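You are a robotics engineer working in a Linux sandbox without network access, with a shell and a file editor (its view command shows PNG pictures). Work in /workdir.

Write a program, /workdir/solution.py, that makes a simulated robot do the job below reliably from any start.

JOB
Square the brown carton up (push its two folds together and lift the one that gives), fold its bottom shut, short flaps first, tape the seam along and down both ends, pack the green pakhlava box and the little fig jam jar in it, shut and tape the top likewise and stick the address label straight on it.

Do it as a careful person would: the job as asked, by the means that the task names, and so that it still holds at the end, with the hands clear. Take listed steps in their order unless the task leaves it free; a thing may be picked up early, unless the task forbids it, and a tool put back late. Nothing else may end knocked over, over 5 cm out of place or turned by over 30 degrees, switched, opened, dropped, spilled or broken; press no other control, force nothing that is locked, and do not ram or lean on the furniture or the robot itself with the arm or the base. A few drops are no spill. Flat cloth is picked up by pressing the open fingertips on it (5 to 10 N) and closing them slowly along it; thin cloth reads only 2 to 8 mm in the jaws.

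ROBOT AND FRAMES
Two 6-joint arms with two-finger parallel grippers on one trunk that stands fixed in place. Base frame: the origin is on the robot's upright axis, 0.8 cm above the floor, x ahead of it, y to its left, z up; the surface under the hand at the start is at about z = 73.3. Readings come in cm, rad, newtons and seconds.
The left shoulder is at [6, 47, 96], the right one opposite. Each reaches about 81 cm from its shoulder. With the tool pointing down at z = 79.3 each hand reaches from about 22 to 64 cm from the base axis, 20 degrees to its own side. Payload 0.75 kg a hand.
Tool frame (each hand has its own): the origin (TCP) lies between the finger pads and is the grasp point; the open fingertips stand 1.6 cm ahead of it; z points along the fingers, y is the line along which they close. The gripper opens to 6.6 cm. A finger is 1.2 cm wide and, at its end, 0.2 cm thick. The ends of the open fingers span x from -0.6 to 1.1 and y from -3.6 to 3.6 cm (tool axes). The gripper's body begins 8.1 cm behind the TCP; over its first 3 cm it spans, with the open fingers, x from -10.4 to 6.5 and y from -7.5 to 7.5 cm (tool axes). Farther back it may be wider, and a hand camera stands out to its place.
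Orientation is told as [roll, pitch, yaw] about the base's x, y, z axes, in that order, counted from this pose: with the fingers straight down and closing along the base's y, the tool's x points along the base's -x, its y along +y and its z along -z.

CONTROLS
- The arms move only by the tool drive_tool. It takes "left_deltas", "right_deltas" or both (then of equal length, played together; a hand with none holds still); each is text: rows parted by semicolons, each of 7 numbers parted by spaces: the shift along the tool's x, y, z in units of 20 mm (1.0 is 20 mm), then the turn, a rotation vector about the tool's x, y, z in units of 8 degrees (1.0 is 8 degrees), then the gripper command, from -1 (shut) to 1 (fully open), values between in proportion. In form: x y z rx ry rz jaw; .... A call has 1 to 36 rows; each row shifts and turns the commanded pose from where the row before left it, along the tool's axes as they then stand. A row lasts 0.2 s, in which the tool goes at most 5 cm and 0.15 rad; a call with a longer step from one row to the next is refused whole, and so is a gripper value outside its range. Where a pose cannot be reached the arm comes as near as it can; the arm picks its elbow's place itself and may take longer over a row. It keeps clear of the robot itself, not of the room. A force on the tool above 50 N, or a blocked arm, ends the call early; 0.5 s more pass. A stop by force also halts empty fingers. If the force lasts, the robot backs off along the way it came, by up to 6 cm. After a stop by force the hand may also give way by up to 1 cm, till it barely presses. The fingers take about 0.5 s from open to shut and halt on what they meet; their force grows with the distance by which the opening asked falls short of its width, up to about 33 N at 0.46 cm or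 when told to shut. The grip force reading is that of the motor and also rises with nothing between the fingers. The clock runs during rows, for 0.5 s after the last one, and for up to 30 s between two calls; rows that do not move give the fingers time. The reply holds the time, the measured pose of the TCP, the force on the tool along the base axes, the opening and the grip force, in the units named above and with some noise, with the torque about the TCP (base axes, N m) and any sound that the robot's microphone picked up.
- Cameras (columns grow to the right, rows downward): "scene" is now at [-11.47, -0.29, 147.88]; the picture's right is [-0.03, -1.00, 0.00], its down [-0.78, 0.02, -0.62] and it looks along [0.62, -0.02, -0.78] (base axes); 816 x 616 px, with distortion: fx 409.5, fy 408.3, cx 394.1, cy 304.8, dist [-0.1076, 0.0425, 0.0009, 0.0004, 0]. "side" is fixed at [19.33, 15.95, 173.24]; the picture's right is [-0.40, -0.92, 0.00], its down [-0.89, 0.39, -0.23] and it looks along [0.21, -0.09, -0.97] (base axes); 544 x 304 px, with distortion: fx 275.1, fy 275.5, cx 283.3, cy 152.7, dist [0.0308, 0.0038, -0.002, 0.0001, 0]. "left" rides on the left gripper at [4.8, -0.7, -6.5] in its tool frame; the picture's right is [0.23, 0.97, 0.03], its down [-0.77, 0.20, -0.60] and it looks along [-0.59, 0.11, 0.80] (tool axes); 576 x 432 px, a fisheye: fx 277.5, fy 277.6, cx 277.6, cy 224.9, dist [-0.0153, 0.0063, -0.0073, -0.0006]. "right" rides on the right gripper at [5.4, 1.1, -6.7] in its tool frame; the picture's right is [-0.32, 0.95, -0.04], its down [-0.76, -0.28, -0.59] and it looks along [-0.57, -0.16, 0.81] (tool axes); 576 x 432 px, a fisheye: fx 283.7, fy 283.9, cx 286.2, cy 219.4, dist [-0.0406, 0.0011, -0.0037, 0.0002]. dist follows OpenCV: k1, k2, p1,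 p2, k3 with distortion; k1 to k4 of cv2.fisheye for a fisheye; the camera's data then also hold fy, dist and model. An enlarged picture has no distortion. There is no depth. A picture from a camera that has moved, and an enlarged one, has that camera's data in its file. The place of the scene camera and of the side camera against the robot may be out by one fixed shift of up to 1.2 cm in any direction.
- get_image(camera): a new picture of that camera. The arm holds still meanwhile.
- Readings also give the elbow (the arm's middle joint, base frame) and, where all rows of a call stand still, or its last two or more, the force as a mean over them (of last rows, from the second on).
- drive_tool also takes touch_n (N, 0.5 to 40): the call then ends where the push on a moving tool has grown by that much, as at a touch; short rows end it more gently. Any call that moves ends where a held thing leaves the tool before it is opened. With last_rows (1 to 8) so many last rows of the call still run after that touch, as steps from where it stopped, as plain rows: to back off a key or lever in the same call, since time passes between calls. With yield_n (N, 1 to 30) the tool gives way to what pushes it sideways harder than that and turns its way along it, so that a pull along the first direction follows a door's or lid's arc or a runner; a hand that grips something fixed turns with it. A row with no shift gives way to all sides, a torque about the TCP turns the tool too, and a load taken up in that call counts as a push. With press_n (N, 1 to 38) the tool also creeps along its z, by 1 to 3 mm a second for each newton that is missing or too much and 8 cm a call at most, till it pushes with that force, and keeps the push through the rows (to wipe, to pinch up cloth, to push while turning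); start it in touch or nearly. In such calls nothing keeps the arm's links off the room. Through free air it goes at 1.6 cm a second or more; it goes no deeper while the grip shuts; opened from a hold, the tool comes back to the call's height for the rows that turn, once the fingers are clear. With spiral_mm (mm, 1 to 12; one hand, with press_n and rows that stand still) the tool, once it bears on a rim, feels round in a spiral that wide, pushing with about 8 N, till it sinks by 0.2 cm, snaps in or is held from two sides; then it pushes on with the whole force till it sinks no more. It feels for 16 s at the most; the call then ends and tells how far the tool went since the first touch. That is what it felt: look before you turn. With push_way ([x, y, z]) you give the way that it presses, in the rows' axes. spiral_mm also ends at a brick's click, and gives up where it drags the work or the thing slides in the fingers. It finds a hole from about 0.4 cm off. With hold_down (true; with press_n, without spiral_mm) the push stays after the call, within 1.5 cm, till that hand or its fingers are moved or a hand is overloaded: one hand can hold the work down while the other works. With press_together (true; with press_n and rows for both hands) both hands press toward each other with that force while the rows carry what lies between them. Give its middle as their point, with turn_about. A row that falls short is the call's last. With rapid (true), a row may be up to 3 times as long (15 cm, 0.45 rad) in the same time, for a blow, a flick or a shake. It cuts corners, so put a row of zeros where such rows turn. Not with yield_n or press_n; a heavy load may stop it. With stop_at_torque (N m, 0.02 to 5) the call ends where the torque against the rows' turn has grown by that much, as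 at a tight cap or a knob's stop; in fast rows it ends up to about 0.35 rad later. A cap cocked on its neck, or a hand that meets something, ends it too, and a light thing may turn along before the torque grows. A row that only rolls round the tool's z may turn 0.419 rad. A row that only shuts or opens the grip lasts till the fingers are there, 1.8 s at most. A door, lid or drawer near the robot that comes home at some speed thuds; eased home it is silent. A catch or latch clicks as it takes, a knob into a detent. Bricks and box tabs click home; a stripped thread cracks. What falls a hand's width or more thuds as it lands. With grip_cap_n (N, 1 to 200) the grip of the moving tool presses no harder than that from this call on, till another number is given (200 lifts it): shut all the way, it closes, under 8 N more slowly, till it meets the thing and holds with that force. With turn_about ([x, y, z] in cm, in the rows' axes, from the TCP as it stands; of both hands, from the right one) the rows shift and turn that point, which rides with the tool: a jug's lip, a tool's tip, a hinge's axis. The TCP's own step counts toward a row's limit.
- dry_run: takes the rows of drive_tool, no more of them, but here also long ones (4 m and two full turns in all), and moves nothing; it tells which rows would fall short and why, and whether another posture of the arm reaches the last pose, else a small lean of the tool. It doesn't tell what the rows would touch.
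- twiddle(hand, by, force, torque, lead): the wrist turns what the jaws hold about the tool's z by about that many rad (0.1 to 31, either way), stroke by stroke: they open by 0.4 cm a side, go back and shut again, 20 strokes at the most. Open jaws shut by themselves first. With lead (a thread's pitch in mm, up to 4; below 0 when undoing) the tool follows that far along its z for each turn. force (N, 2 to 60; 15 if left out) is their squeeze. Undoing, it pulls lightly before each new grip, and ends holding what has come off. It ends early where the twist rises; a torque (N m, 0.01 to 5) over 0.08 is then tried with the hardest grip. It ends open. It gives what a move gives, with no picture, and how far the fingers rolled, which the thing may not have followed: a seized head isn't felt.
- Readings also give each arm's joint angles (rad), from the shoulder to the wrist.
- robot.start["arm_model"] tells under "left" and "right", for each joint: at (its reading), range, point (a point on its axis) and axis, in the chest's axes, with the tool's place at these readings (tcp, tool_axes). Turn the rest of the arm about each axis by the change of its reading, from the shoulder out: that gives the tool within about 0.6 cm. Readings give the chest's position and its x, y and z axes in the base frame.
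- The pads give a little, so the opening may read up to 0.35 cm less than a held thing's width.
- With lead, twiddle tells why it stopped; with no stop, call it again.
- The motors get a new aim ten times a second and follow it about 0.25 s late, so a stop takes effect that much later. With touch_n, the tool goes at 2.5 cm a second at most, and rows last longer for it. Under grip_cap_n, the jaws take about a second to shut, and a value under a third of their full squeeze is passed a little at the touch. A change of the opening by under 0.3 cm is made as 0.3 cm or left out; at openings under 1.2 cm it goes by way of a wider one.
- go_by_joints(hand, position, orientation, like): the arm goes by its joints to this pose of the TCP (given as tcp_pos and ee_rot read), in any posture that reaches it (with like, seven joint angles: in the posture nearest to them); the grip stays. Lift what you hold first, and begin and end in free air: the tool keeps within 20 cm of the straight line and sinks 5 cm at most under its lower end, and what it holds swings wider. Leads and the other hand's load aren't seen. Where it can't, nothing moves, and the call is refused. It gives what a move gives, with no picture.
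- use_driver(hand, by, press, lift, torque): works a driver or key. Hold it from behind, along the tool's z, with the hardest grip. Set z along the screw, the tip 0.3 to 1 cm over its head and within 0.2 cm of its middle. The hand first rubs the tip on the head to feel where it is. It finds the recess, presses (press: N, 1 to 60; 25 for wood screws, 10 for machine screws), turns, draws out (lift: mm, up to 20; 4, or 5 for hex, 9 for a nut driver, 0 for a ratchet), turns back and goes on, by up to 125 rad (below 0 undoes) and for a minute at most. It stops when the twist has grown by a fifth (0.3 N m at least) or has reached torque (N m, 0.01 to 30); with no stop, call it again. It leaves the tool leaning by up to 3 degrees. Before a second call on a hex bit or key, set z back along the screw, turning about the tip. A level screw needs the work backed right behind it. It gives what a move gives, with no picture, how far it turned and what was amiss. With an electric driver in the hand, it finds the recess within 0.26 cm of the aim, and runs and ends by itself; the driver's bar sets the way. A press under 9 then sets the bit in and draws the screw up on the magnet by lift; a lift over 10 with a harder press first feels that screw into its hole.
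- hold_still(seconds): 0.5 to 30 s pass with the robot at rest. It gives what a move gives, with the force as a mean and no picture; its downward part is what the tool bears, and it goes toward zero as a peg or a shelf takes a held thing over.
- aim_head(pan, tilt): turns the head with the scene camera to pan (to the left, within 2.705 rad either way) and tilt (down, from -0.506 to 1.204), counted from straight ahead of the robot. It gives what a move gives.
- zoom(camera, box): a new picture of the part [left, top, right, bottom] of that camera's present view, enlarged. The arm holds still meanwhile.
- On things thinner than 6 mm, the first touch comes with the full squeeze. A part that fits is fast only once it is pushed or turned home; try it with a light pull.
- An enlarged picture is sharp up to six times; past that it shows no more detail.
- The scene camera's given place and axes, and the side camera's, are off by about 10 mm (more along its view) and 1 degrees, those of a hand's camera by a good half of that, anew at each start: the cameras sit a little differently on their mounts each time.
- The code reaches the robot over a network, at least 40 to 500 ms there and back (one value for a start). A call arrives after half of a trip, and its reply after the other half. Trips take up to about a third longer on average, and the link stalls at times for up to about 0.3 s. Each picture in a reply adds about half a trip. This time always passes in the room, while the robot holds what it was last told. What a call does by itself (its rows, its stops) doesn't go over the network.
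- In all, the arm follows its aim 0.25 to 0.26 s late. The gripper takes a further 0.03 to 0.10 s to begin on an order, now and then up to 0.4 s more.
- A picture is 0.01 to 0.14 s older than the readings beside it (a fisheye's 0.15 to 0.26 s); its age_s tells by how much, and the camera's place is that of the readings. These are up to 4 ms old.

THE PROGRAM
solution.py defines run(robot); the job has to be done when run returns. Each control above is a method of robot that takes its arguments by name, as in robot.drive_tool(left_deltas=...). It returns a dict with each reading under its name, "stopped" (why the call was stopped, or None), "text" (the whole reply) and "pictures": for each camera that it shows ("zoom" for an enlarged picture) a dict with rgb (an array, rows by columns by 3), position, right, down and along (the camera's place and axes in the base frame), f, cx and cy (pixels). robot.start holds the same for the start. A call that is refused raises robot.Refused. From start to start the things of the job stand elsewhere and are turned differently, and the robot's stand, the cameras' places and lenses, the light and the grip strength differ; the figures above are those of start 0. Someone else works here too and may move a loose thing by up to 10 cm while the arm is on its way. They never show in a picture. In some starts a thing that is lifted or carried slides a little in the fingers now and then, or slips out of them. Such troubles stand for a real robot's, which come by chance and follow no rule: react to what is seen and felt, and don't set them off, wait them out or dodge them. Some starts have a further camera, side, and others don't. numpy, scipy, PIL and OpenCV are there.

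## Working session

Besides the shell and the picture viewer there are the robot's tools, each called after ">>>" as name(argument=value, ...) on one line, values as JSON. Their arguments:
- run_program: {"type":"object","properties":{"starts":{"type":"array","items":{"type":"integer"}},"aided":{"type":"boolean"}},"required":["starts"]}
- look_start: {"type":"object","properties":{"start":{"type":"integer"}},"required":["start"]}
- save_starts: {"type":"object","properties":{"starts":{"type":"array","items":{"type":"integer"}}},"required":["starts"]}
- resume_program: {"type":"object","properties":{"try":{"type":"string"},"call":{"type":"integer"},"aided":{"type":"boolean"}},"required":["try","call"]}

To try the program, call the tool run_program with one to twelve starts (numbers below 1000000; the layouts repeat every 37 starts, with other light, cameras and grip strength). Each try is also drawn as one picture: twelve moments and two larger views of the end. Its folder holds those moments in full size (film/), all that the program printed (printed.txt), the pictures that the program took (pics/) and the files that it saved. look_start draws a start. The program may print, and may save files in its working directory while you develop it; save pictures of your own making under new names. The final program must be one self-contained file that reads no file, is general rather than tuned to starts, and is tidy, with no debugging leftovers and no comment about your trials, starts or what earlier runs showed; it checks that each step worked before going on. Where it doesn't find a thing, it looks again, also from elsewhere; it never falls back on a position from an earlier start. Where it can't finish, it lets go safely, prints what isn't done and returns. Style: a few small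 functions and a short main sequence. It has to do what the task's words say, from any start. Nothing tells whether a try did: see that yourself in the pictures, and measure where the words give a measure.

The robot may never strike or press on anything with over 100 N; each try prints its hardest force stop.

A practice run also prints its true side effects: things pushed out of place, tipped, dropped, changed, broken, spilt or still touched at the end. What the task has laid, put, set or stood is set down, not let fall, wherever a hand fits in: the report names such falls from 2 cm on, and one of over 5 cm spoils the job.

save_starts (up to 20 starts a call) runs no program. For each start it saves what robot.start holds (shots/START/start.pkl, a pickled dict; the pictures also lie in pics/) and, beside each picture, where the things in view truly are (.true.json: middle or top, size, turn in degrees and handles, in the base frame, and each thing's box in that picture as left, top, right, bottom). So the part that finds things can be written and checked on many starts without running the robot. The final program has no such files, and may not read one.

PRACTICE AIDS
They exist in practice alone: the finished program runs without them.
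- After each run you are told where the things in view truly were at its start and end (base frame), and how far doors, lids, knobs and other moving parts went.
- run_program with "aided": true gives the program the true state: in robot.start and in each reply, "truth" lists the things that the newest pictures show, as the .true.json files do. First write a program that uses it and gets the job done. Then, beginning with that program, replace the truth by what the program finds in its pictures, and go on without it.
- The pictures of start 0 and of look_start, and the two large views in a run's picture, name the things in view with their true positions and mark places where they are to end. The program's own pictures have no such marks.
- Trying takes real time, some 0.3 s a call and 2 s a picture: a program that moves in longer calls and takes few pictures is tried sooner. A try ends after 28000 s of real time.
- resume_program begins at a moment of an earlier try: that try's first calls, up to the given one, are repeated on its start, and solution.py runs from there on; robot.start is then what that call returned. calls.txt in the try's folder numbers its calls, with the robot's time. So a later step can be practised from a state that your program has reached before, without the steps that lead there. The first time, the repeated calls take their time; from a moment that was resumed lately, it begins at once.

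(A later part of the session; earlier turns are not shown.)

```bash
cd /workdir && sed -n 1,430p src/e_steps.py
```

```text
# ------------------------------------------------------------------ where the hands go, in the things' own frames
# k is 1 for the left hand or the far side and -1 for the right hand or the near side.

DOWN = np.array([0, 0, -1])
AJAR = 3.5
ASLANT = 36  # the most that the flat carton may lie turned from crosswise when it is opened
POISED = 95  # the lean of the end walls at which a push from above just holds them against their spring
SHOWN_POSES = [(20, 11, 106, 120, 5, 20), (18, 7, 112, 95, 45, 10), (25, 5, 107, 40, 0, 70), (31, 8, 93, 20, 0, 25),
               (41, 14, 89, 90, 30, 15), (39, 7, 89, 100, 50, 45), (32, 6, 89, 105, 55, 20), (27, 11, 91, 145, 65, 25)]
GUN_GRIP = aim(-3.2, -1.8, 1, 0, 75, 180)
TO_GUN = GUN_GRIP @ shift(z=[-9, 0])
LABEL_SEAT, LABEL_PINCH = spot(0, 2.4, CARD, -90), spot(-2.2, -4.4, 0, 60)  # the pinch's x points to the far corner
LABEL_LAYING = LABEL_SEAT @ LABEL_PINCH @ shift([4, 2.5, 0.8, 0], 0, [9, 4.5, 1.8, 0.4]) @ spin(Y, [-18, -14, -6, 0]) @ inv(LABEL_PINCH)
SEATS = {BOX: shift(-3.5, 0, 2 * CARD), JAR: shift(7, 0, 2 * CARD)}


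def inward(k, x, y, z, dip):
    return aim(x, y, z, 90 - 90 * k, dip)


def padded_tip(k, x, y, z, dip):
    """The lower fingertip of an open hand, which meets the work with its pad and so does not slip."""
    return aim(x, y, z, 90 - 90 * k, dip, -90 * k) @ shift(y=-k * AJAR / 2)


def above(poses, height):
    """The poses, led by one that much over the first."""
    poses = np.reshape(poses, (-1, 4, 4))
    return np.concatenate([shift(z=height) @ poses[:1], poses])


def pair(frame, poses_of, jaw=None):
    return {hand: Way(frame @ poses_of(k), jaw) for hand, k in SIDES.items()}


def at_fold(k, x, z, dip=None):
    """The left hand meets its fold with the upper corner of its fingertips, the right one with a pad."""
    dip = 66 + 4 * k if dip is None else dip
    return aim(x, 0, z, 0, dip) @ shift(0.5) if k > 0 else padded_tip(k, x, 0, z, dip)


def on_tube(k, angle):
    """A hand on top of the lying carton, whose end walls lean at that angle."""
    return inward(k, SHORT * cos(angle) - 7 * k + 0.3, 0, SHORT * sin(angle) + 1.1, 47)


def at_end_wall(k, yaw, turned, gap=0):
    """Shut fingertips on an end wall; only a nearly level hand touches it with its pads."""
    return aim(-k * (END + gap), 0, 0, 90 - 90 * k - np.clip(yaw + 77, -17, 17), 11, k * (45 - turned))


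def at_short_flap(k, angle):
    return padded_tip(k, k * (6 * sin(angle) - END), -1.5 * k, 6 * cos(angle) - 0.2, 52)


def at_long_flap(k, angle):
    return inward(k, -5.5 - k / 2, k * (SIDE + 0.2 - 5.8 * sin(angle)), 0.6 + 5.8 * cos(angle), 50)


def inside_long_flap(k, angle):
    return inward(k, -4.5, k * (SHORT / 2 - 0.2 - 5.8 * sin(angle)), 5.8 * cos(angle), 54)


def pinching_long_flap(k, angle, back=0):
    return shift(0, k * SHORT / 2) @ spin(X, k * np.asarray(angle)) @ aim(-7.8, k * CARD / 2, 4.8, 0, 22) @ shift(z=-np.asarray(back))


def on_short_flaps(y):
    """The way of the open right hand down to where it has a finger on each short flap."""
    return shift([-0.5, -5.8, -5.8], y, [11.5, 4.8, -1]) @ spin(X, 11) @ aim(0, 0, 0, 180, 67, 90) @ shift(y=-3.6)


ON_SEAM, BESIDE_SEAM = aim(-7, 0, 0.6, 0, 44), aim(-6.5, 5.2, 0.6, -42, 40, -65) @ shift(y=2.5)
# The roller's way, from the rim: x, z, the gun's forward lean, and the push along x and z.
TAPE_START = [(17, 2, -15, 0, 0), (14.8, -4.1, -32, 0, 0), (12.6, -4.1, -32, -4, 0)]
TAPE_UP = [(12.6, -4.1, -32, -7, 0)] * 2 + [(12.6, -1.2, -32, -7, 0)]
TAPE_OVER = [(12.6, -0.2, -32, -6.5, 0), (12.2, 1, -30, -5, -1), (11, 1.1, -28, -4.5, -6),
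             (10.8, 1.6, -27, -4, -1), (10.5, 1.3, -26, -3.5, -8)]  # a hop frees the roller from the flaps' edges
TAPE_ON = [(4, 1.3, -15, -2, -8)]
TAPE_ALONG = [(3, 1.3, -13, -2, -8), (-7.5, 1.3, 25, -2, -8)]
TAPE_ROUND = [(-9.5, 1.3, 27, -1.5, -8), (-11, 0.5, 30, -1.5, -5), (-14.2, 0, 35, -1, -2.5), (-14, -0.7, 38, 0, 0), (-12.6, -0.7, 40, 4.5, -1)]
TAPE_DOWN = [(-12.6, -0.8, 40, 6, -1), (-13.2, -1.5, 40, 0.5, -1), (-12.6, -1.8, 40, 6, -1), (-12.6, -3.7, 39, 6, -1)]
TAPE_CUT = [(-12.6, -3.8, 14, 5, 0), (-12.6, -3.8, 6, 6, 0), (-12.6, -3.8, -2, 7, 0), (-22, -2, -15, 0, 0), (-25, 0, -28, 0, 0)]
TAPE_OFF = [(-15.5, -3, 0, 0, 0), (-15.5, 6, -20, 0, 0), (0, 8, -10, 0, 0)]


def gun_at(stations):
    x, z, lean = np.transpose(stations)[:3]
    return shift(x, 0, z) @ spin(X, 90) @ spin(Z, lean - 60) @ inv(ROLLER)


def on_label(x, y, height):
    return shift(*place(LABEL_SEAT)) @ aim(x, y, np.add(height, 0.2), 130, 65)


def item_grip(name, size):
    return aim(0.3, 0, size[Z] - 1.7, 0, 87) if name == BOX else aim(0.5, 0, size[Z] - 1.7, 0, 63)


# ------------------------------------------------------------------ choosing among places


def room(hand, frames, poses, blocks=(), jaw=0):
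    """For each frame, the least reach or clearance that the hand has to spare at the poses in it."""
    poses = frames[:, None] @ poses
    reach = postures(hand, poses)[1].max(0)
    return (np.minimum(reach, clearance(balls_at(poses, hand_balls(jaw)), blocks)) if blocks else reach).min(1)


def roomiest(*rooms):
    return np.exp(-np.array(rooms)).sum(0).argmin()


def tumbling(hand, frames):
    """For each of the carton's frames, the hand's lowest poses in turning it over."""
    return frames[:, None] @ shift(z=SIDE - 0.5) @ at_end_wall(SIDES[hand], yaw_of(frames)[:, None], *grid((0, 90), (0, 2.5)))


def tumbling_room(hand, frames, blocks):
    return room(hand, shift()[None], tumbling(hand, frames), [PLATFORM, *blocks])


def footprint(frames, half_length, half_width):
    x, y = grid(np.linspace(-1, 1, 7), np.linspace(-1, 1, 5))
    return balls_at(frames, np.column_stack([x * half_length, y * half_width, 3 + 0 * x, 0 * x]))


def from_edge(job, frames):
    return place(inv(job.edge) @ frames)[:, X]


def lacking_turn(flats):
    """How far flat cartons are from lying with the fold that gives on the right and the other on the left."""
    return wrap(-87 - yaw_of(flats))


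def opening_rooms(job, flats, drifts):
    """The hands' room to open flat cartons that slide so far to the right meanwhile, and to get at them afterward."""
    tubes, blocks = flats @ shift(drifts - SHORT / 2), job.blocks(*job.things)
    return [*(tumbling_room(hand, tubes, blocks) for hand in HANDS), 7 - drifts / 4,
            room(LEFT, tubes, [*at_fold(1, -END, [1, 3.5], np.array([70, 36])), on_tube(1, POISED)], blocks)]


def choose_spots(job):
    """Finds where the carton can stand so that both hands manage every step, and where to pack it."""
    x, y, yaw, nearer = grid(np.arange(34, 47, 1.5), np.arange(-24, -3, 2), np.arange(-68, -49, 3), np.arange(0, 15, 2))
    spots, items = spot(x, y, job.table, yaw), job.blocks(BOX, JAR, LABEL)
    packs = spots @ shift(-nearer)
    rooms = [from_edge(job, spots) - 7, from_edge(job, packs) - 3]
    for stance in (BOTTOM_UP, TOP_UP):
        rims = spots @ shift(z=MIDDLE_HEIGHT[stance] + WALL / 2)
        rooms += [room(LEFT, rims, [BESIDE_SEAM, shift(z=4) @ at_long_flap(1, 10), at_short_flap(1, 110)]),
                  room(RIGHT, rims, [shift(z=1) @ at_short_flap(-1, -20), at_long_flap(-1, 20)]) + 1,
                  room(RIGHT, rims, gun_at(TAPE_ROUND[2:]) @ GUN_GRIP) - 3, room(RIGHT, rims, gun_at(TAPE_DOWN) @ GUN_GRIP, [PLATFORM])]
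    rooms += [tumbling_room(LEFT, spots, items), tumbling_room(RIGHT, spots, []),
              tumbling_room(RIGHT, spots, job.blocks(GUN)) + 3, clearance(footprint(spots, END, SIDE), job.blocks(GUN)),
              clearance(footprint(packs, END, SIDE), [PLATFORM, *items]), 7 - nearer / 3,
              room(LEFT, packs, [SEATS[name] @ item_grip(name, job.things[name].size) for name in (BOX, JAR)])]
    best = roomiest(*rooms)
    job.work_spot, job.pack_spot = spots[best], packs[best]


# ------------------------------------------------------------------ the steps


def rise(job, height, *hands, back=0):
    job.arms.glide({hand: Way(shift(z=height) @ job.arms[hand].at @ shift(z=-back)) for hand in hands or HANDS}, speed=10)


def close_in(job, name, ways_for):
    """Takes the hands to the start of their ways at a thing, following it if it has been moved meanwhile."""
    frame = find(job, name)
    for _ in range(4):
        ways = ways_for(frame)
        job.travel(ways)
        before, reached, frame = frame, [arm.joints for arm in job.arms.values()], find(job, name)
        change = difference(frame, before)
        if norm(change[:3]) < 1.2 and norm(change[3:]) < 6:
            if not np.allclose(reached, [arm.joints for arm in job.arms.values()]):
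                job.travel(ways)
            return {hand: way._replace(poses=frame @ inv(before) @ way.poses) for hand, way in ways.items()}
    raise Trouble(f"the {name} does not stay in its place")


def calibrate(job):
    """Finds from pictures of the fingertips how the camera truly sits and what the joints' readings are out by."""
    def unpack(errors):
        camera, *zeros = np.split(errors * np.array([1.5] * 6 + [1, 0.15, 0.15, 2.5, 2.5, 2.5] * 2), 3)
        return moved(np.eye(4), camera), dict(zip(HANDS, zeros))

    def misses(errors):
        mount, zeros = unpack(errors)
        pixels = np.ravel([project(picture._replace(frame=picture.frame @ mount), place(links(hand, joints + zeros[hand])[2] @ shift(*tip))) - pixel
                           for picture, hand, joints, tip, pixel in sightings])
        return np.concatenate([pixels / (16 + pixels ** 2) ** 0.25, errors])

    sightings = []
    for x, y, z, bearing, dip, roll in SHOWN_POSES:
        job.travel(pair(shift(0, 4 * (job.failures % 3) - 10), lambda k: aim(x, k * y, z, -k * bearing, dip, k * roll), WIDE_OPEN))
        for hand, arm in job.arms.items():
            picture = look(job, place(arm.at), 14)
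            sightings += [(picture, hand, arm.measured, *seen) for seen in see_fingertips(picture, arm, 170)]
    fit = least_squares(misses, np.zeros(18))
    if (abs(fit.fun[:-18]) < 2).sum() < 32:
        raise Trouble("the fingertips were not seen well enough")
    job.mount, zeros = unpack(fit.x)
    for hand, arm in job.arms.items():
        arm.zeros = zeros[hand]


def get_ready(job):
    job.arms.call("aim_head", pan=-0.1, tilt=0.9)
    job.lens = job.robot.get_image(camera="scene")["pictures"]["scene"]
    job.limits = [Block(shift(), (300, 300, job.table + 10)), Block(shift(90), (62, 300, 115))]
    job.park()
    calibrate(job)


def touch_down(job, hand, pose, height):
    """Lowers a hand from that height over the pose until the table bears it."""
    arm, forces = job.arms[hand], []
    for height in np.arange(height, -4, -0.3):
        job.arms.move(hand, shift(z=height) @ pose, speed=4)
        forces.append(arm.force[Z])
        if forces[-1] > forces[0] + 7:
            return
    raise Trouble("the table is not to be felt")


def feel_table(job):
    quarters = round(lacking_turn(job.carton) / 90)
    beside = job.carton @ spin(Z, 90 * quarters) @ at_fold(1, -(FOLD, BRIM)[quarters % 2] - 2, 0.45)
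    job.travel({LEFT: Way(above(beside, 8), 0)})
    touch_down(job, LEFT, beside, 2)
    job.table += place(job.arms[LEFT].at - beside)[Z]
    rise(job, 8, LEFT)


def survey(job):
    """Finds the table and the things on it, and plans where to work."""
    job.park()
    find_table(job)
    find_flat_carton(job)
    for name, y, yaw in ((BOX, 25, 0), (JAR, 25, 0), (LABEL, 25, -90), (GUN, -45, 0)):  # where to begin looking
        job.things[name] = Block(spot(45, y, job.table, yaw), np.array(SIZES[name]))
        find(job, name, 0.12)
    behind = shift(*place(job.carton)) @ shift(23, 12)
    job.limits = [find_wall(job), Block(behind @ spin(Y, 35) @ shift(15), (30, 56, 34))]  # the leaflet leans there
    feel_table(job)
    job.park()
    for name in (CARTON, *SIZES):
        find(job, name, 0.08)
    choose_spots(job)


def turn_flat_carton(job):
    """Pushes at the flat carton's edges until it lies crosswise. A push off the middle turns it about a point across from there."""
    edge, share, turn, dip = np.array(grid(range(0, 360, 90), (-0.8, -0.5, 0.5, 0.8), range(10, 61, 10), (65, 85)))[..., None]
    depth, offset = np.where(edge % 180, BRIM, FOLD + CARD), share * np.where(edge % 180, FOLD, BRIM)
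    pivots, middle = spin(Z, edge) @ shift(y=-90 / offset), (42, place(job.carton)[Y], job.table)
    swings = pivots @ spin(Z, -np.sign(offset) * turn * [0, 0, 0, 0.33, 0.67, 1, 1]) @ inv(pivots)
    tips = swings @ spin(Z, edge) @ shift(-depth - [2.5, 2.5, 0.5, 0.5, 0.5, 0.5, 2.5], offset, [8, 0.3, 0.3, 0.3, 0.3, 0.3, 8])
    blocks = job.limits + job.blocks(*job.things)
    for _ in range(8):
        flats = job.carton @ swings
        poses = {hand: aim(*np.moveaxis(place(job.carton @ tips), -1, 0), -40 * k, dip) for hand, k in SIDES.items()}
        reaches = np.array([room(hand, shift()[None], poses[hand], [PLATFORM, *blocks]) for hand in HANDS])
        best = roomiest(reaches.max(0), clearance(footprint(flats, FOLD, BRIM), blocks).min(1) - 2, from_edge(job, flats[:, -1]) - 7,
                        2 - norm(place(flats[:, -1]) - middle, axis=1) / 4, (abs(lacking_turn(job.carton)) - abs(lacking_turn(flats[:, -1]))) / 15 - 2)
        hand, planned = HANDS[reaches[:, best].argmax()], job.carton
        job.arms.glide(close_in(job, CARTON, lambda carton: {hand: Way(carton @ inv(planned) @ poses[hand][best], 0)}), speed=5)
        job.carton = job.carton @ swings[best, -1]
        job.park(hand)
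        if abs(lacking_turn(find(job, CARTON))) < ASLANT / 2:
            return
    raise Trouble("the flat carton did not turn")


def draw_nearer(job):
    """Pulls the flat carton by its far edge while the hands lack room to open it. A pull off the middle also turns it."""
    x, pull, drifts = grid(np.arange(-12, 13, 4), np.arange(0, 10, 1.5), np.arange(0, 13, 2))
    hook, blocks = aim(0, BRIM + np.array([2.5, 2.5, 0.8, 2.5]), [8, 0.4, 0.4, 8], 90, 51), job.blocks(*job.things)
    for _ in range(3):
        flats = job.flat @ spot(0, -pull, 0, -x * pull / 2)
        rooms = opening_rooms(job, flats, drifts) + [room(hand, flats, [at_fold(k, -k * (FOLD + 1), 1)], blocks) for hand, k in SIDES.items()]
        best = roomiest(*rooms, room(RIGHT, job.flat @ shift(x), hook), from_edge(job, flats) - 7, 4 - pull / 4,
                        clearance(footprint(flats, FOLD, BRIM), blocks) - 1)
        if job.angle > 20 or not pull[best] or np.min(rooms, 0)[pull == 0].max() > -1.5:
            break
        poses = shift(x[best]) @ hook
        close_in(job, CARTON, lambda _: {RIGHT: Way(job.flat @ poses, 5)})
        job.arms.move(RIGHT, np.array([job.flat, job.flat, flats[best], flats[best]]) @ poses, speed=5)
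        job.carton = flats[best]
        find(job, CARTON)


def open_carton(job):
    """Pushes the flat carton's folds together and lifts the one that gives, until the walls are past upright."""
    def contact(hand):
        return place(inv(flat) @ arms[hand].at @ (shift(-0.5) if hand == LEFT else shift(y=-arms[hand].opening / 2)))

    def at_lifted_fold(foot, angles, dip):
        return flat @ at_fold(-1, foot + LONG + SHORT * cos(angles), floor[RIGHT][Z] + CARD + hover + trim + SHORT * sin(angles), dip)

    def open_to(angles, forces, speed):
        foot = floor[LEFT][X] + np.interp(angles, [62, 66], [0, drift])
        diagonal = np.column_stack([LONG + SHORT * cos(angles), np.zeros(len(angles)), SHORT * sin(angles)])
        push = diagonal @ flat[:3, :3].T * (forces / norm(diagonal, axis=1))[:, None]
        height = np.interp(angles, [60, 62, 80, POISED], [0, 0.6, 0.8, 3.2])
        left = flat @ at_fold(1, foot - height / 4, floor[LEFT][Z] + height, np.interp(angles, [66, POISED], [70, 36]))
        right = at_lifted_fold(foot, angles, np.interp(angles, [25, 60], [62, 50]))
        arms.glide({LEFT: Way(left, np.interp(angles, [60, 64], [0, 3]), push * (0.9, 0.9, 0) + np.outer(np.less(angles, 60), 5 * DOWN)),
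                    RIGHT: Way(right, AJAR, np.outer(np.interp(angles, [80, 92], [0, 18]), DOWN) - push)}, speed)
        return norm(contact(RIGHT) - contact(LEFT))

    arms, trim, hover = job.arms, 0, (0, 0.15, -0.15, 0.3, 0)[job.failures]
    ways = close_in(job, CARTON, lambda _: {
        hand: Way(job.flat @ at_fold(k, -k * (FOLD + 1), [8, 0.2 + 0.15 * k]), AJAR * (k < 0)) for hand, k in SIDES.items()})
    flat, drift = job.flat, 1 + roomiest(*opening_rooms(job, job.flat, np.arange(13)))
    touch_down(job, LEFT, ways[LEFT].poses[1], 0.8)
    if job.angle < 9:
        touch_down(job, RIGHT, ways[RIGHT].poses[1], 0.8)
        floor, angle = {hand: contact(hand) for hand in HANDS}, 30
        arms.move(RIGHT, flat @ at_fold(-1, [FOLD + 1, floor[LEFT][X] + 2 * FOLD], floor[RIGHT][Z] + 0.8 + hover), speed=3)
        for force in (7, 15):
            open_to([2, 2], [force - 4, force], 3)
            trim -= 0.7 * (place(arms[RIGHT].at - arms[RIGHT].pose)[Z] + trim)
        squeezed, opened = open_to([7], [15], 1.5), open_to([15, 25], [15, 15], 3)
        if not 0.35 < squeezed - opened < 1.8 or opened < 34.5:
            open_to([2], [8], 6)
            raise Trouble("the carton did not open")
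    else:  # the fold is up already: one finger presses it down to where the other meets it
        floor, angle = {LEFT: contact(LEFT), RIGHT: contact(LEFT) + 0.3 * DOWN}, min(0.85 * job.angle, 58)
        onto_fold = {RIGHT: Way(above(at_lifted_fold(floor[LEFT][X] + np.array([2.7, -0.6]), angle, 84), 4))}
        job.travel(onto_fold)
        arms.glide(onto_fold, speed=4)
    angles = np.linspace(angle, 60, 5)
    open_to(angles, np.interp(angles, [25, 37, 60], [15, 8, 3]), 6)
    open_to([62, 66, 80, 92, POISED], [3, 3, 3, 2, 1.5], 6)
    lag = sum(k * place(arms[hand].pose - arms[hand].at) @ flat[:3, X] for hand, k in SIDES.items())
    open_to([POISED + 4 * np.clip(lag, -0.5, 1.2)], 1.5, 3)
    job.carton, job.angle = flat @ shift(contact(LEFT)[X] + END + 0.3), 90


def bend_past_square(job):
    """The left hand holds the carton up while the right one moves from the fold onto it, to lean it the other way."""
    arms, tube = job.arms, job.carton
    arms.move(LEFT, tube @ [*at_fold(1, [-END - 2, -END - 6], [4.5, 19], 38), *above(on_tube(1, POISED), 3)],
              push=np.outer([0, 0, 0, 14], DOWN), speed=12)
    arms.move(RIGHT, [arms[RIGHT].at @ shift(z=-5), *tube @ above(on_tube(-1, POISED), 3)], AJAR + 1.5, np.outer([0, 0, 5], DOWN))
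    arms.glide({LEFT: Way(arms[LEFT].pose @ shift(z=[0, 0, -9]), push=np.outer([10, 4, 0], DOWN)), RIGHT: Way(arms[RIGHT].pose, push=14 * DOWN)})
    arms.move(RIGHT, tube @ on_tube(-1, [112, 124, 135]), push=np.outer([12, 9, 6], DOWN), speed=6)
    arms.wait(15)
    arms.move(RIGHT, tube @ on_tube(-1, [124, 112, 100, 90]), speed=4)
    rise(job, 0, RIGHT, back=8)


def square_up(job):
    find(job, CARTON)
    if job.angle < 25 and abs(lacking_turn(job.carton)) > ASLANT:
        turn_flat_carton(job)
    if job.angle < 25:
        draw_nearer(job)
    if job.angle < 76:
        open_carton(job)
        bend_past_square(job)
        find(job, CARTON)
    if job.angle < 76:
        raise Trouble("the carton did not stay square")


def tumble(job, quarters):
    """Lifts the carton by its end walls, turns it over by a quarter, or not at all, and sets it down on the work spot."""
    def clamp(frames, turned, gap, force):
        return {hand: Way(frames @ shift(0, -k * skew * sin(turned), -k * skew * cos(turned))
                          @ at_end_wall(k, yaw_of(frames), turned + rolled[hand], gap), 0, k * force * frames[..., :3, X])
                for hand, k in SIDES.items()}

    def best_roll(hand):
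        rolls, ends = np.arange(-15, 46, 15), np.array([job.carton @ shift(*before), goal])
        poses = ends @ at_end_wall(SIDES[hand], yaw_of(ends), rolls[:, None] + turned[[0, -1]], 2.5)
        return rolls[roomiest(room(hand, shift()[None], poses, [PLATFORM]) - job.failures,
                              room(hand, shift()[None], poses, job.blocks(*job.things)), 3 - abs(rolls) / 30)]

    arms = job.arms
    skew, offset = (0.6, 0) if job.stance == BOTTOM_NEAR else (0, 2.45)  # a skew grip keeps an open tube square
    before, after = (place(shift(z=MIDDLE_HEIGHT[stance]) @ spin(X, -90 * stance) @ shift(z=offset))
                     for stance in (job.stance, job.stance + quarters))
    parts = np.linspace(0, 1, 7)
    turned, goal = 90 * quarters * parts, job.work_spot @ shift(z=after[Z] - 1)
    rolled = {hand: best_roll(hand) for hand in HANDS}
    close_in(job, CARTON, lambda carton: clamp(carton @ shift(*before) @ shift(z=[5, 5, 5]), turned[::3], 3, 0))
    start = job.carton @ shift(*before)
    arms.glide(clamp(start, 0, 2, 0), speed=10)
    arms.glide(clamp(start @ shift(z=[0, 0]), 0, np.array([0.3, 0]), np.array([[0], [10]])), speed=4)
    swing = np.array([moved(start, part * difference(goal, start)) for part in parts])
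    place(swing)[:, Z] = job.table + before[Z] * cos(turned) + after[Z] * sin(turned) + 2
    arms.glide(clamp(swing, turned, 0, 10), speed=5)
    arms.glide(clamp(goal, turned[-1], 0, 10), speed=4)
    arms.glide(clamp(goal @ shift(z=[0.3, 6]), turned[-1], np.array([2, 3]), 0), speed=7)
    job.carton, job.stance = job.work_spot @ shift(0, -after[Y]), job.stance + quarters


def turn_to(job, stance):
    if job.failures:
        find_stance(job, stance - 1, stance)
    if job.stance != stance:
        tumble(job, 1)
        find_stance(job, stance - 1, stance)
    if job.stance != stance:
        raise Trouble("the carton did not turn over")


def fetch_back(job):
    """Carries the carton back to the work spot if it has been moved off it."""
    offset = difference(find(job, CARTON), job.work_spot)
    if norm(offset[:3]) > 5.5 or norm(offset[3:]) > 16:
        tumble(job, 0)


def fold_short_flaps(job):
    """Both hands push at once, so that the carton stays put, and so far off the middle as squares it."""
    def at_flap(k, angles):
        return shift(y=k * (job.angle - 92) / 7) @ at_short_flap(k, np.array(angles))

    arms = job.arms
    fetch_back(job)
    close_in(job, CARTON, lambda _: pair(job.rim, lambda k: above(at_flap(k, [-25, 50, 110]), 4), AJAR))
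    rim = job.rim
    arms.glide(pair(rim, lambda k: [shift(z=1) @ at_flap(k, -20), at_flap(k, -5)]))
```

```bash
cd /workdir && sed -n 431,860p src/e_steps.py
```

```text
    arms.insist(pair(rim, lambda k: at_flap(k, [12, 30, 50, 70, 90, 112, 112])))
    arms.wait(6)
    arms.glide(pair(rim, lambda k: [*at_flap(k, [85, 50]), shift(-3 * k, 0, 7) @ at_flap(k, 45)]))
    confirm_flaps(job, SHORT_FLAPS, 70)


def crease_long_flap(job, k):
    """The left hand turns a long flap in by its edge; for the first, the right hand holds the short flaps down."""
    def to_flap(_):
        ways = {LEFT: Way(job.rim @ pinching_long_flap(k, [rest, rest, 35, 75], [6, 0, 0, 0]), 5)}
        return {RIGHT: Way(job.rim @ on_short_flaps(np.interp(rest, [-15, 0], [0, 1.2])), WIDE_OPEN), **ways} if k > 0 else ways

    def let_go(angle):
        arms.move(LEFT, rim @ pinching_long_flap(k, angle, [0, 0, 0, 7]), [0, 2, 2, 2])

    arms, index = job.arms, 2 if k > 0 else 3
    rest = job.upper_flaps[index]
    if job.failures and k > 0:
        fold_short_flaps(job)
    ways, rim = close_in(job, CARTON, to_flap), job.rim
    if k > 0:
        arms.glide({RIGHT: ways[RIGHT]}, speed=7)
    arms.move(LEFT, ways[LEFT].poses[:2])
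    arms.grip(LEFT, 0)
    arms.move(LEFT, rim @ pinching_long_flap(k, np.linspace(rest, 35, 6)), speed=4)
    jammed = norm(difference(arms[LEFT].pose, arms[LEFT].at)[3:]) > 4
    if jammed:
        let_go(rest)
    if k > 0:
        arms.move(RIGHT, ways[RIGHT].poses[1::-1])
    if jammed:
        raise Trouble("a long flap jammed on the short ones")
    arms.move(LEFT, rim @ pinching_long_flap(k, [45, 55, 65, 75]), speed=4)
    arms.wait(4)
    arms.move(LEFT, rim @ pinching_long_flap(k, 60))
    let_go(45)
    job.angle, job.upper_flaps[SHORT_FLAPS] = 90, 88
    confirm_flaps(job, index, 40)


def shut_long_flaps(job):
    """Presses both long flaps flat at once."""
    arms = job.arms
    close_in(job, CARTON, lambda _: pair(job.rim, lambda k: above(at_long_flap(k, np.array([15, 90])), 3), 0))
    rim = job.rim
    arms.glide(pair(rim, lambda k: at_long_flap(k, 20)))
    arms.insist(pair(rim, lambda k: at_long_flap(k, np.array([45, 60, 75, 88, 88]))))
    arms.wait(6)
    gap = max(place(arm.at - rim)[Z] for arm in arms.values())
    arms.glide(pair(rim, lambda k: [at_long_flap(k, 55), inward(k, -5.5 - 2.5 * k, 3 * k, 8, 50)]), speed=7)
    job.upper_flaps[LONG_FLAPS] = 52
    arms.move(RIGHT, rim @ inward(-1, END + 3, 0, 12, 50), speed=17)
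    if gap > 2.5:
        raise Trouble("the long flaps did not go flat")


def grip_gun(job, poses, force=200):
    arm = job.arms[RIGHT]
    job.arms.move(RIGHT, poses, speed=7)
    if place(arm.at - arm.pose)[Z] > 1.5 or not 1.5 < job.arms.grip(RIGHT, 0, force) < 4:
        raise Trouble("the fingers missed the tape gun")


def tip_gun_back(job, frame):
    poses = frame @ spin(X, [0, 0, -24, -48]) @ aim(-7.5, -2.9, 0.8, 0, 75, 180) @ shift(z=[-9, 0, 0, 0])
    job.travel({RIGHT: Way(poses, WIDE_OPEN)})
    grip_gun(job, poses[:2])
    job.arms.move(RIGHT, poses[2:], speed=4)
    job.note(GUN, frame @ shift(y=4.4))


def hoist_gun_back(job, frame, flip):
    """Lifted loosely by its handle's end, the gun swings to hang, and can then be laid in its place either way up."""
    dips, rolls = np.array(grid(np.arange(45, 140, 10), (0, 180)))[..., None]
    up = frame @ aim([-12, -12, -9, 0], -1.8 * cos(flip), [9, 1, 18, 32], 0, dips, rolls)
    down = job.gun_places[-1] @ aim([-8, -3, -1, -4, -8, -10], -1.8, [32, 32, 24, 19, 11, 1.7], 0, [85, 50, 50, 55, 60, 65], rolls + flip)
    blocks = [PLATFORM, *job.limits, *job.blocks(GUN, CARTON)]
    best = roomiest(room(RIGHT, shift()[None], up, blocks, WIDE_OPEN), room(RIGHT, shift()[None], down, job.limits))
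    job.travel({RIGHT: Way(up[best], WIDE_OPEN)})
    grip_gun(job, up[best, :2], 16)
    job.arms.move(RIGHT, up[best, 2:], speed=5)
    job.travel({RIGHT: Way(down[best])})
    job.arms.move(RIGHT, down[best], speed=5)
    job.note(GUN, job.gun_places[-1])


def drag_gun_nearer(job):
    """Takes the gun by its handle's end or by its roller, and draws it over the table to where the hand has room."""
    gun, home = job.things[GUN].frame, place(job.gun_places[-1])
    end, bearing, dip, roll, x, y = grid((0, 1), (-25, 0, 25), range(35, 90, 10), (0, 180), range(40, 61, 4), home[Y] + np.arange(-6, 7, 6))
    ends = gun @ [shift(-13, -1.8, 2.9), ROLLER @ spin(Z, 155)]
    grips = spot(*place(ends).T, yaw_of(ends))[end] @ aim(0, 0, 0, bearing, dip, roll)
    pulls = shift(*(np.outer(goal - start, [0, 0, 0.5, 1]) for goal, start in zip((x, y), place(gun))))
    poses, blocks = pulls @ grips[:, None] @ shift(z=[-7, 1.8, 1.8, 1.8]), job.limits + job.blocks(CARTON)
    best = roomiest(*(room(RIGHT, poses[:, i], shift(), [PLATFORM, *blocks], WIDE_OPEN) for i in range(4)), 4 - (x - 40) / 5 - abs(bearing) / 25,
                    clearance(balls_at(pulls[:, -1] @ gun, GUN_BALLS), blocks), from_edge(job, pulls[:, -1] @ gun) - 10)
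    job.travel({RIGHT: Way(poses[best], WIDE_OPEN)})
    grip_gun(job, poses[best, :2], 16)
    job.arms.move(RIGHT, poses[best, 2:], speed=5)
    job.note(GUN, pulls[best, -1] @ gun)


def right_gun(job):
    """Makes the tape gun fit to be taken if a fall has left it far off, on its edge, upside down or hard to get at."""
    for _ in range(3):
        lie, frame = find_fallen_gun(job)
        if lie is ON_PLATE and room(RIGHT, frame @ spin(Z, [-15, 0, 15]), TO_GUN, [PLATFORM, *job.limits]).max() > 0:
            break
        if norm(place(frame @ shift([-12, 0]) - SHOULDER[RIGHT]), axis=1).max() > 62:
            drag_gun_nearer(job)
        elif lie is ON_EDGE:
            tip_gun_back(job, frame)
        else:
            hoist_gun_back(job, frame, 180 * (lie is UPSIDE_DOWN))
        job.arms.grip(RIGHT, 5.5)
        rise(job, 0, RIGHT, back=10)


def take_gun(job):
    arms = job.arms
    if not arms[RIGHT].load.name:
        if job.failures:
            right_gun(job)
        ways = close_in(job, GUN, lambda gun: {RIGHT: Way(gun @ TO_GUN, 5.5)})
        job.gun_places = job.gun_places or [job.things[GUN].frame]
        grip_gun(job, ways[RIGHT].poses)
        arms[RIGHT].load = Load(GUN, job.things.pop(GUN), GUN_GRIP, 0.55, GUN_BALLS, ROLLER)
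        job.travel({RIGHT: Way(moved(arms[RIGHT].pose, [0, 0, 19, 0, -55, 0]))})  # held flat, it would droop in the fingers


def set_down(job, hand, frame):
    """Puts what the hand holds back on the table."""
    arms, load = job.arms, job.arms[hand].load
    poses = above(shift(z=0.2) @ frame @ (GUN_GRIP if load.name == GUN else load.grip), 10)
    job.travel({hand: Way(poses)})
    arms.move(hand, poses)
    arms[hand].load, job.things[load.name] = NO_LOAD, load.thing._replace(frame=frame)
    arms.grip(hand, min(arms[hand].opening + 2.8, WIDE_OPEN))
    rise(job, 0, hand, back=10)


def lay_gun(job, frame):
    take_gun(job)
    set_down(job, RIGHT, frame)
    offset = difference(find(job, GUN), frame)
    if norm(offset[:3]) > 3 or norm(offset[3:]) > 18:
        raise Trouble("the tape gun did not come to lie in its place")


def move_gun_aside(job):
    """Lays the tape gun aside if it is in the way of the right hand, or of the flat carton as that is turned."""
    def spare(guns):
        return clearance(balls_at(inv(guns), balls), GUN_PARTS)

    gun = job.gun_places[0] if job.gun_places else job.things[GUN].frame
    aslant = abs(lacking_turn(job.carton)) > ASLANT
    flat = job.carton @ spin(Z, aslant * lacking_turn(job.carton))
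    poses = [*flat @ at_fold(-1, [FOLD + 1.5, FOLD - 2], 0), *tumbling(RIGHT, job.work_spot[None])[0]]
    balls = np.vstack([*balls_at(np.array(poses), hand_balls(AJAR)), (*place(flat), aslant * (np.hypot(FOLD, BRIM) + 4))])
    if spare(gun) < 1:
        aside, yaw = grid(np.arange(18), np.arange(-30, 61, 10))
        spots = shift(*place(gun)) @ spot(0, -aside, 0, yaw)
        goal = spots[roomiest(spare(spots), room(RIGHT, spots, TO_GUN, job.limits, WIDE_OPEN), 3 - aside / 5 - abs(yaw - yaw_of(gun)) / 60,
                              clearance(balls_at(spots, GUN_BALLS), job.limits + job.blocks(CARTON)))]
        lay_gun(job, goal)
        job.gun_places.append(goal)


def lay_tape(job):
    """Up the right end wall, along the seam and down the left end wall, where the blade cuts it."""
    def roll(stations, speed=4):
        push = np.array(stations)[:, 3:] @ seam[:3, [X, Z]].T
        arms.glide({RIGHT: Way(seam @ gun_at(stations) @ arm.load.grip, push=push),
                    LEFT: Way([arms[LEFT].pose] * len(push), push=18 * DOWN - push * (0.5, 0.5, 0))}, speed)
        return place(inv(seam) @ arm.at @ arm.nose)[[X, Z]] - stations[-1][:2]  # how far off the carton keeps the roller

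    def to_seam(_):
        return {RIGHT: Way(job.rim @ gun_at(TAPE_START + TAPE_OVER + TAPE_ALONG + TAPE_ROUND) @ arm.load.grip),
                LEFT: Way(job.rim @ above(ON_SEAM, 7), WIDE_OPEN)}

    arms, arm = job.arms, job.arms[RIGHT]
    close_in(job, CARTON, to_seam)
    for slide, droop in ((0, 50), (2.5, 20)):
        find_gun_in_hand(job, slide, droop)
        job.travel(to_seam(job.carton))
    arms.move(LEFT, job.rim @ above(ON_SEAM, 6), push=np.outer([0, 18], DOWN), speed=6)
    seam = job.rim @ shift(y=(0, 0, 0.8, -0.8, 0)[job.failures])
    seam = seam @ shift(0.7 * roll(TAPE_START, 3)[0])
    roll(TAPE_UP, 3)
    arms.snaps = 0
    roll(TAPE_OVER, 1.2)
    seam = seam @ shift(z=roll(TAPE_ON)[1])
    arms.move(LEFT, job.rim @ [shift(-3, 0, 5) @ ON_SEAM, shift(-2, 1.5, 5.5) @ BESIDE_SEAM, BESIDE_SEAM], 5, np.outer([0, 0, 18], DOWN))
    job.upper_flaps[:] = 90
    for stations, drift in ((TAPE_ALONG, -0.3), (TAPE_ROUND, 0)):
        seam = seam @ shift(y=-0.8 * roller_beside_seam(job) - drift)
        roll(stations)
    roll(np.add(TAPE_DOWN, (0, 0, 0, job.failures, 0)), 1.5)
    in_one_piece, arms.snaps = not arms.snaps, 0
    for station in TAPE_CUT:
        roll([station])
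        if arms.snaps:
            break
    roll(TAPE_OFF, 6)
    arms.move(LEFT, job.rim @ shift([-2, -5], [1.5, 3], 5.5) @ BESIDE_SEAM)
    return in_one_piece


def tape_seam(job):
    if not job.arms[RIGHT].load.name:
        fetch_back(job)
    take_gun(job)
    in_one_piece = lay_tape(job)
    attempt(job, lay_gun, job.gun_places[0 if job.stance == TOP_UP else -1])
    check_tape(job)
    if not in_one_piece:
        raise Trouble("the tape tore on the way")


def spread_long_flaps(job):
    """Bends the long top flaps outward to make way for the hand."""
    arms = job.arms
    arms.glide(close_in(job, CARTON, lambda _: pair(job.rim, lambda k: above(inside_long_flap(k, 20), 6), 0)))
    arms.insist(pair(job.rim, lambda k: inside_long_flap(k, np.array([-10, -20, -30, -38]))))
    arms.wait(4)
    arms.glide(pair(job.rim, lambda k: above(inside_long_flap(k, 0), 6)[::-1]))
    job.upper_flaps[LONG_FLAPS] = -17
    if not is_spread(job):
        raise Trouble("the long flaps did not stay spread")


def slide_to(job, goal):
    """Pushes the carton along its length with the open fingers of one hand, which also turn it as wanted."""
    distance = place(inv(find(job, CARTON)) @ goal)[X]
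    if abs(distance) > 1.5:
        hand, other = HANDS if distance > 0 else HANDS[::-1]
        k = SIDES[hand]
        poses = inward(k, -k * (END + np.array([3.4, 1.9, 0.4, 3.4])), 0, [15, 8.7, 8.7, 15], 49)
        job.park(other)
        close_in(job, CARTON, lambda carton: {hand: Way(carton @ poses, WIDE_OPEN)})
        end = goal @ shift(y=place(inv(goal) @ job.carton)[Y])
        job.arms.move(hand, np.array([job.carton, job.carton, end, end]) @ poses, speed=6)
        job.carton = end
        if abs(place(inv(find(job, CARTON)) @ end)[X]) > 3:
            raise Trouble("the carton did not slide to its place")


def take_item(job, name):
    """One finger goes down beside the thing and feels up to it; then the hand rights itself and the other passes it."""
    def to_item(frame):
        width, grip = job.things[name].size[Y], item_grip(name, job.things[name].size)
        turn, side = grid((0, 180) if name == BOX else np.arange(0, 360, 15), (-1, 1))
        finger = shift(y=side * WIDE_OPEN / 2)[:, None]
        gaps, tilts = np.array([1.2, 1.2, 0, 0, (WIDE_OPEN - width) / 2]), np.array([22, 22, 22, 0, 0])
        pivots = shift(0, side[:, None] * (width / 2 + gaps), place(grip)[Z] + np.array([3.7, 0, 0, 0, 0]))
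        poses = frame @ spin(Z, turn)[:, None] @ pivots @ spin(X, -side[:, None] * tilts) @ shift(z=-place(grip)[Z]) @ inv(finger) @ grip
        others = [PLATFORM, *BODY, *job.blocks(CARTON, *set(job.things) - {name})]
        twist = abs(postures(LEFT, poses[:, -1])[0][0][:, [3, 5]]).sum(1)
        best = roomiest(*(room(LEFT, poses[:, i], shift(), others, WIDE_OPEN) for i in range(5)), 4 - twist / 40)
        return {LEFT: Way(poses[best], WIDE_OPEN)}

    arms = job.arms
    arms.glide(close_in(job, name, to_item), speed=5)
    size = job.things[name].size
    if abs(arms.grip(LEFT, 0, 6 if name == BOX else 20) - size[Y]) > 0.9:
        raise Trouble(f"the fingers missed the {name}")
    balls = np.array([(x * (size[X] - size[Y]) / 2, 0, size[Z] / 2, 3.3) for x in (-1, 0, 1)])
    arms[LEFT].load = Load(name, job.things.pop(name), item_grip(name, size), 0.15, balls)
    rise(job, 9, LEFT)


def move_jar_aside(job):
    """Sets the jar down farther to the left if it crowds the place for the carton."""
    arm = job.arms[LEFT]
    if clearance(footprint(job.pack_spot, END, SIDE), job.blocks(JAR)) < 2:
        take_item(job, JAR)
    if arm.load.name:
        x, y, yaw = grid(np.arange(32, 50, 2), np.arange(18, 42, 2), np.arange(-75, 1, 15))
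        spots, others = spot(x, y, job.table, yaw), [PLATFORM, *BODY, *job.blocks(BOX, LABEL)]
        set_down(job, LEFT, spots[roomiest(room(LEFT, spots, [arm.load.grip], others, WIDE_OPEN), clearance(footprint(spots, 4, 4), others),
                                           from_edge(job, spots) - 4, 4 - abs(y - 27) / 6 - abs(yaw + 30) / 30)])
        find(job, JAR)
    choose_spots(job)


def put_in(job, name):
    arms, thing = job.arms, job.arms[LEFT].load.thing
    lead = np.array([1, 1, 0.8, 0, 0]) * (2 if name == BOX else -1.5)
    poses = shift(lead, 0, [21, 14, 8, 4.5, 0]) @ SEATS[name] @ spin(Y, [-16, -11, -5, 0, 0]) @ item_grip(name, thing.size)
    ways = close_in(job, CARTON, lambda carton: {LEFT: Way(carton @ poses)})
    arms.glide(ways, speed=6)
    arms[LEFT].load, job.things[name] = NO_LOAD, thing
    arms.grip(LEFT, WIDE_OPEN)
    arms.move(LEFT, ways[LEFT].poses[::-1])


def pack(job, name):
    if not job.arms[LEFT].load.name and not (job.failures and is_packed(job, name)):
        take_item(job, name)
    if job.arms[LEFT].load.name:
        put_in(job, name)
    if not is_packed(job, name):
        raise Trouble(f"the {name} does not show in the carton")
    del job.things[name]


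def take_label(job):
    """Pinches the label where it overhangs its feeder and draws it off."""
    def to_label(label):
        grips = LABEL_PINCH @ aim(0, 0, 0, np.arange(-30, -9, 5), 22, -90)
        best = roomiest(room(LEFT, label @ grips, shift(z=[0, -4]), [PLATFORM, *BODY, *job.blocks(CARTON)], 3),
                        room(LEFT, label @ drawn[1] @ grips, shift(), BODY),
                        room(LEFT, job.rim @ LABEL_LAYING[1] @ grips, shift(), job.blocks(CARTON)),
                        room(LEFT, job.rim @ LABEL_SEAT @ grips, shift()))
        back = shift(*-4 * grips[best, :2, Z])
        return {LEFT: Way(label @ shift(y=0.3 * job.failures) @ above([back, shift()], 5) @ grips[best], 3)}

    arms, drawn = job.arms, shift(0, [-2.5, -5, -2], [0.8, 5, 15])
    ways = close_in(job, LABEL, to_label)
    label = job.things[LABEL]
    grip = inv(label.frame) @ ways[LEFT].poses[-1]
    arms.glide(ways, speed=6)
    arms.grip(LEFT, 0)
    arms.move(LEFT, label.frame @ drawn @ grip, speed=5)
    if not feeder_is_bare(job):
        raise Trouble("the fingers missed the label")
    arms[LEFT].load = Load(LABEL, label, grip, 0, np.array([(0, 0, -1, 4), (0, 2, -3, 4)]))


def lay_label(job):
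    """The label's end hangs down, so it is laid on backward, trailing. The right hand tacks it before the left one lets go."""
    arms, laying = job.arms, LABEL_LAYING @ job.arms[LEFT].load.grip
    close_in(job, CARTON, lambda _: {LEFT: Way(job.rim @ laying), RIGHT: Way(job.rim @ on_label(16, 0, 8), 3)})
    arms.move(LEFT, job.rim @ laying, speed=3)
    arms.move(RIGHT, job.rim @ on_label(2.5, 0.5, [4.5, 0]), push=np.outer([0, 6], DOWN))
    arms.move(LEFT, job.rim @ shift(z=0.5) @ laying[-1] @ shift(z=[0, 0, 0, 0, -7]), 1.3, speed=3)
    arms[LEFT].load = NO_LOAD


def press_label(job):
    """Dabs the label down all over, as wiping would drag the carton along."""
    xs, ys, heights = grid((3.2, 0, -3.2), (1.6, -1.6), (2, 0, 0, 2))
    rise(job, 5, back=3)
    job.park(LEFT)
    job.arms.glide(close_in(job, CARTON, lambda _: {RIGHT: Way(job.rim @ on_label(xs, ys, heights), 3, np.outer(heights == 0, 5 * DOWN))}), 5)
    check_label(job, LABEL_SEAT)


# ------------------------------------------------------------------ the job


def back_off(job):
    """After a mishap: takes note of what has slipped out, and frees the hands from the work."""
    for hand, arm in job.arms.items():
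        if arm.lost_load:
            job.things[arm.load.name], arm.load = arm.load.thing, NO_LOAD
        if not arm.load.name and arm.opening > arm.jaw + 0.15:
            with suppress(Trouble):
                job.arms.grip(hand, min(arm.opening + 2, WIDE_OPEN))
    for hand in HANDS:
        with suppress(Trouble):
            rise(job, 5, hand, back=5)


def attempt(job, step, *arguments):
    """Does the step, and again where it goes wrong."""
    troubles = []
    for job.failures in range(5):
        try:
            return step(job, *arguments)
        except (Trouble, job.robot.Refused) as trouble:
            troubles.append(trouble)
            back_off(job)
    raise Trouble(troubles[0])


def give_up(job):
    """Puts back what the hands hold and takes them clear."""
    for hand, arm in job.arms.items():
        with suppress(Trouble, job.robot.Refused):
            if arm.load.name:
                set_down(job, hand, arm.load.thing.frame)
            job.park(hand)


def shutting(end):
    return [(f"fold the {end}'s short flaps", fold_short_flaps),
            (f"crease the {end}'s far flap", crease_long_flap, 1),
            (f"crease the {end}'s near flap", crease_long_flap, -1),
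            (f"press the {end} shut", shut_long_flaps),
            (f"tape the {end}", tape_seam)]


STEPS = [("match the camera to the arms", get_ready),
         ("find the things", survey),
         ("make room for the left hand", move_jar_aside),
         ("make room for the right hand", move_gun_aside),
         ("square the carton up", square_up),
         ("stand it bottom up", turn_to, BOTTOM_UP),
         *shutting("bottom"),
         ("lay it on its side", turn_to, TOP_NEAR),
         ("stand it upright", turn_to, TOP_UP),
         ("slide it toward the goods", lambda job: slide_to(job, job.pack_spot)),
         ("open it wide", spread_long_flaps),
         (f"pack the {BOX}", pack, BOX),
         (f"pack the {JAR}", pack, JAR),
         ("slide it back", lambda job: slide_to(job, job.work_spot)),
         *shutting("top"),
         ("take the label", take_label),
         ("lay it on the carton", lay_label),
         ("press it down", press_label)]


def run(robot):
    job = Job(robot)
    for done, (_, *step) in enumerate(STEPS):
        try:
            attempt(job, *step)
        except Trouble as trouble:
            give_up(job)
            print(f"Stopped: {trouble}. Not done: {'; '.join(name for name, *_ in STEPS[done:])}.")
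            return
    print("The carton is packed, taped at both ends and labelled.")
```

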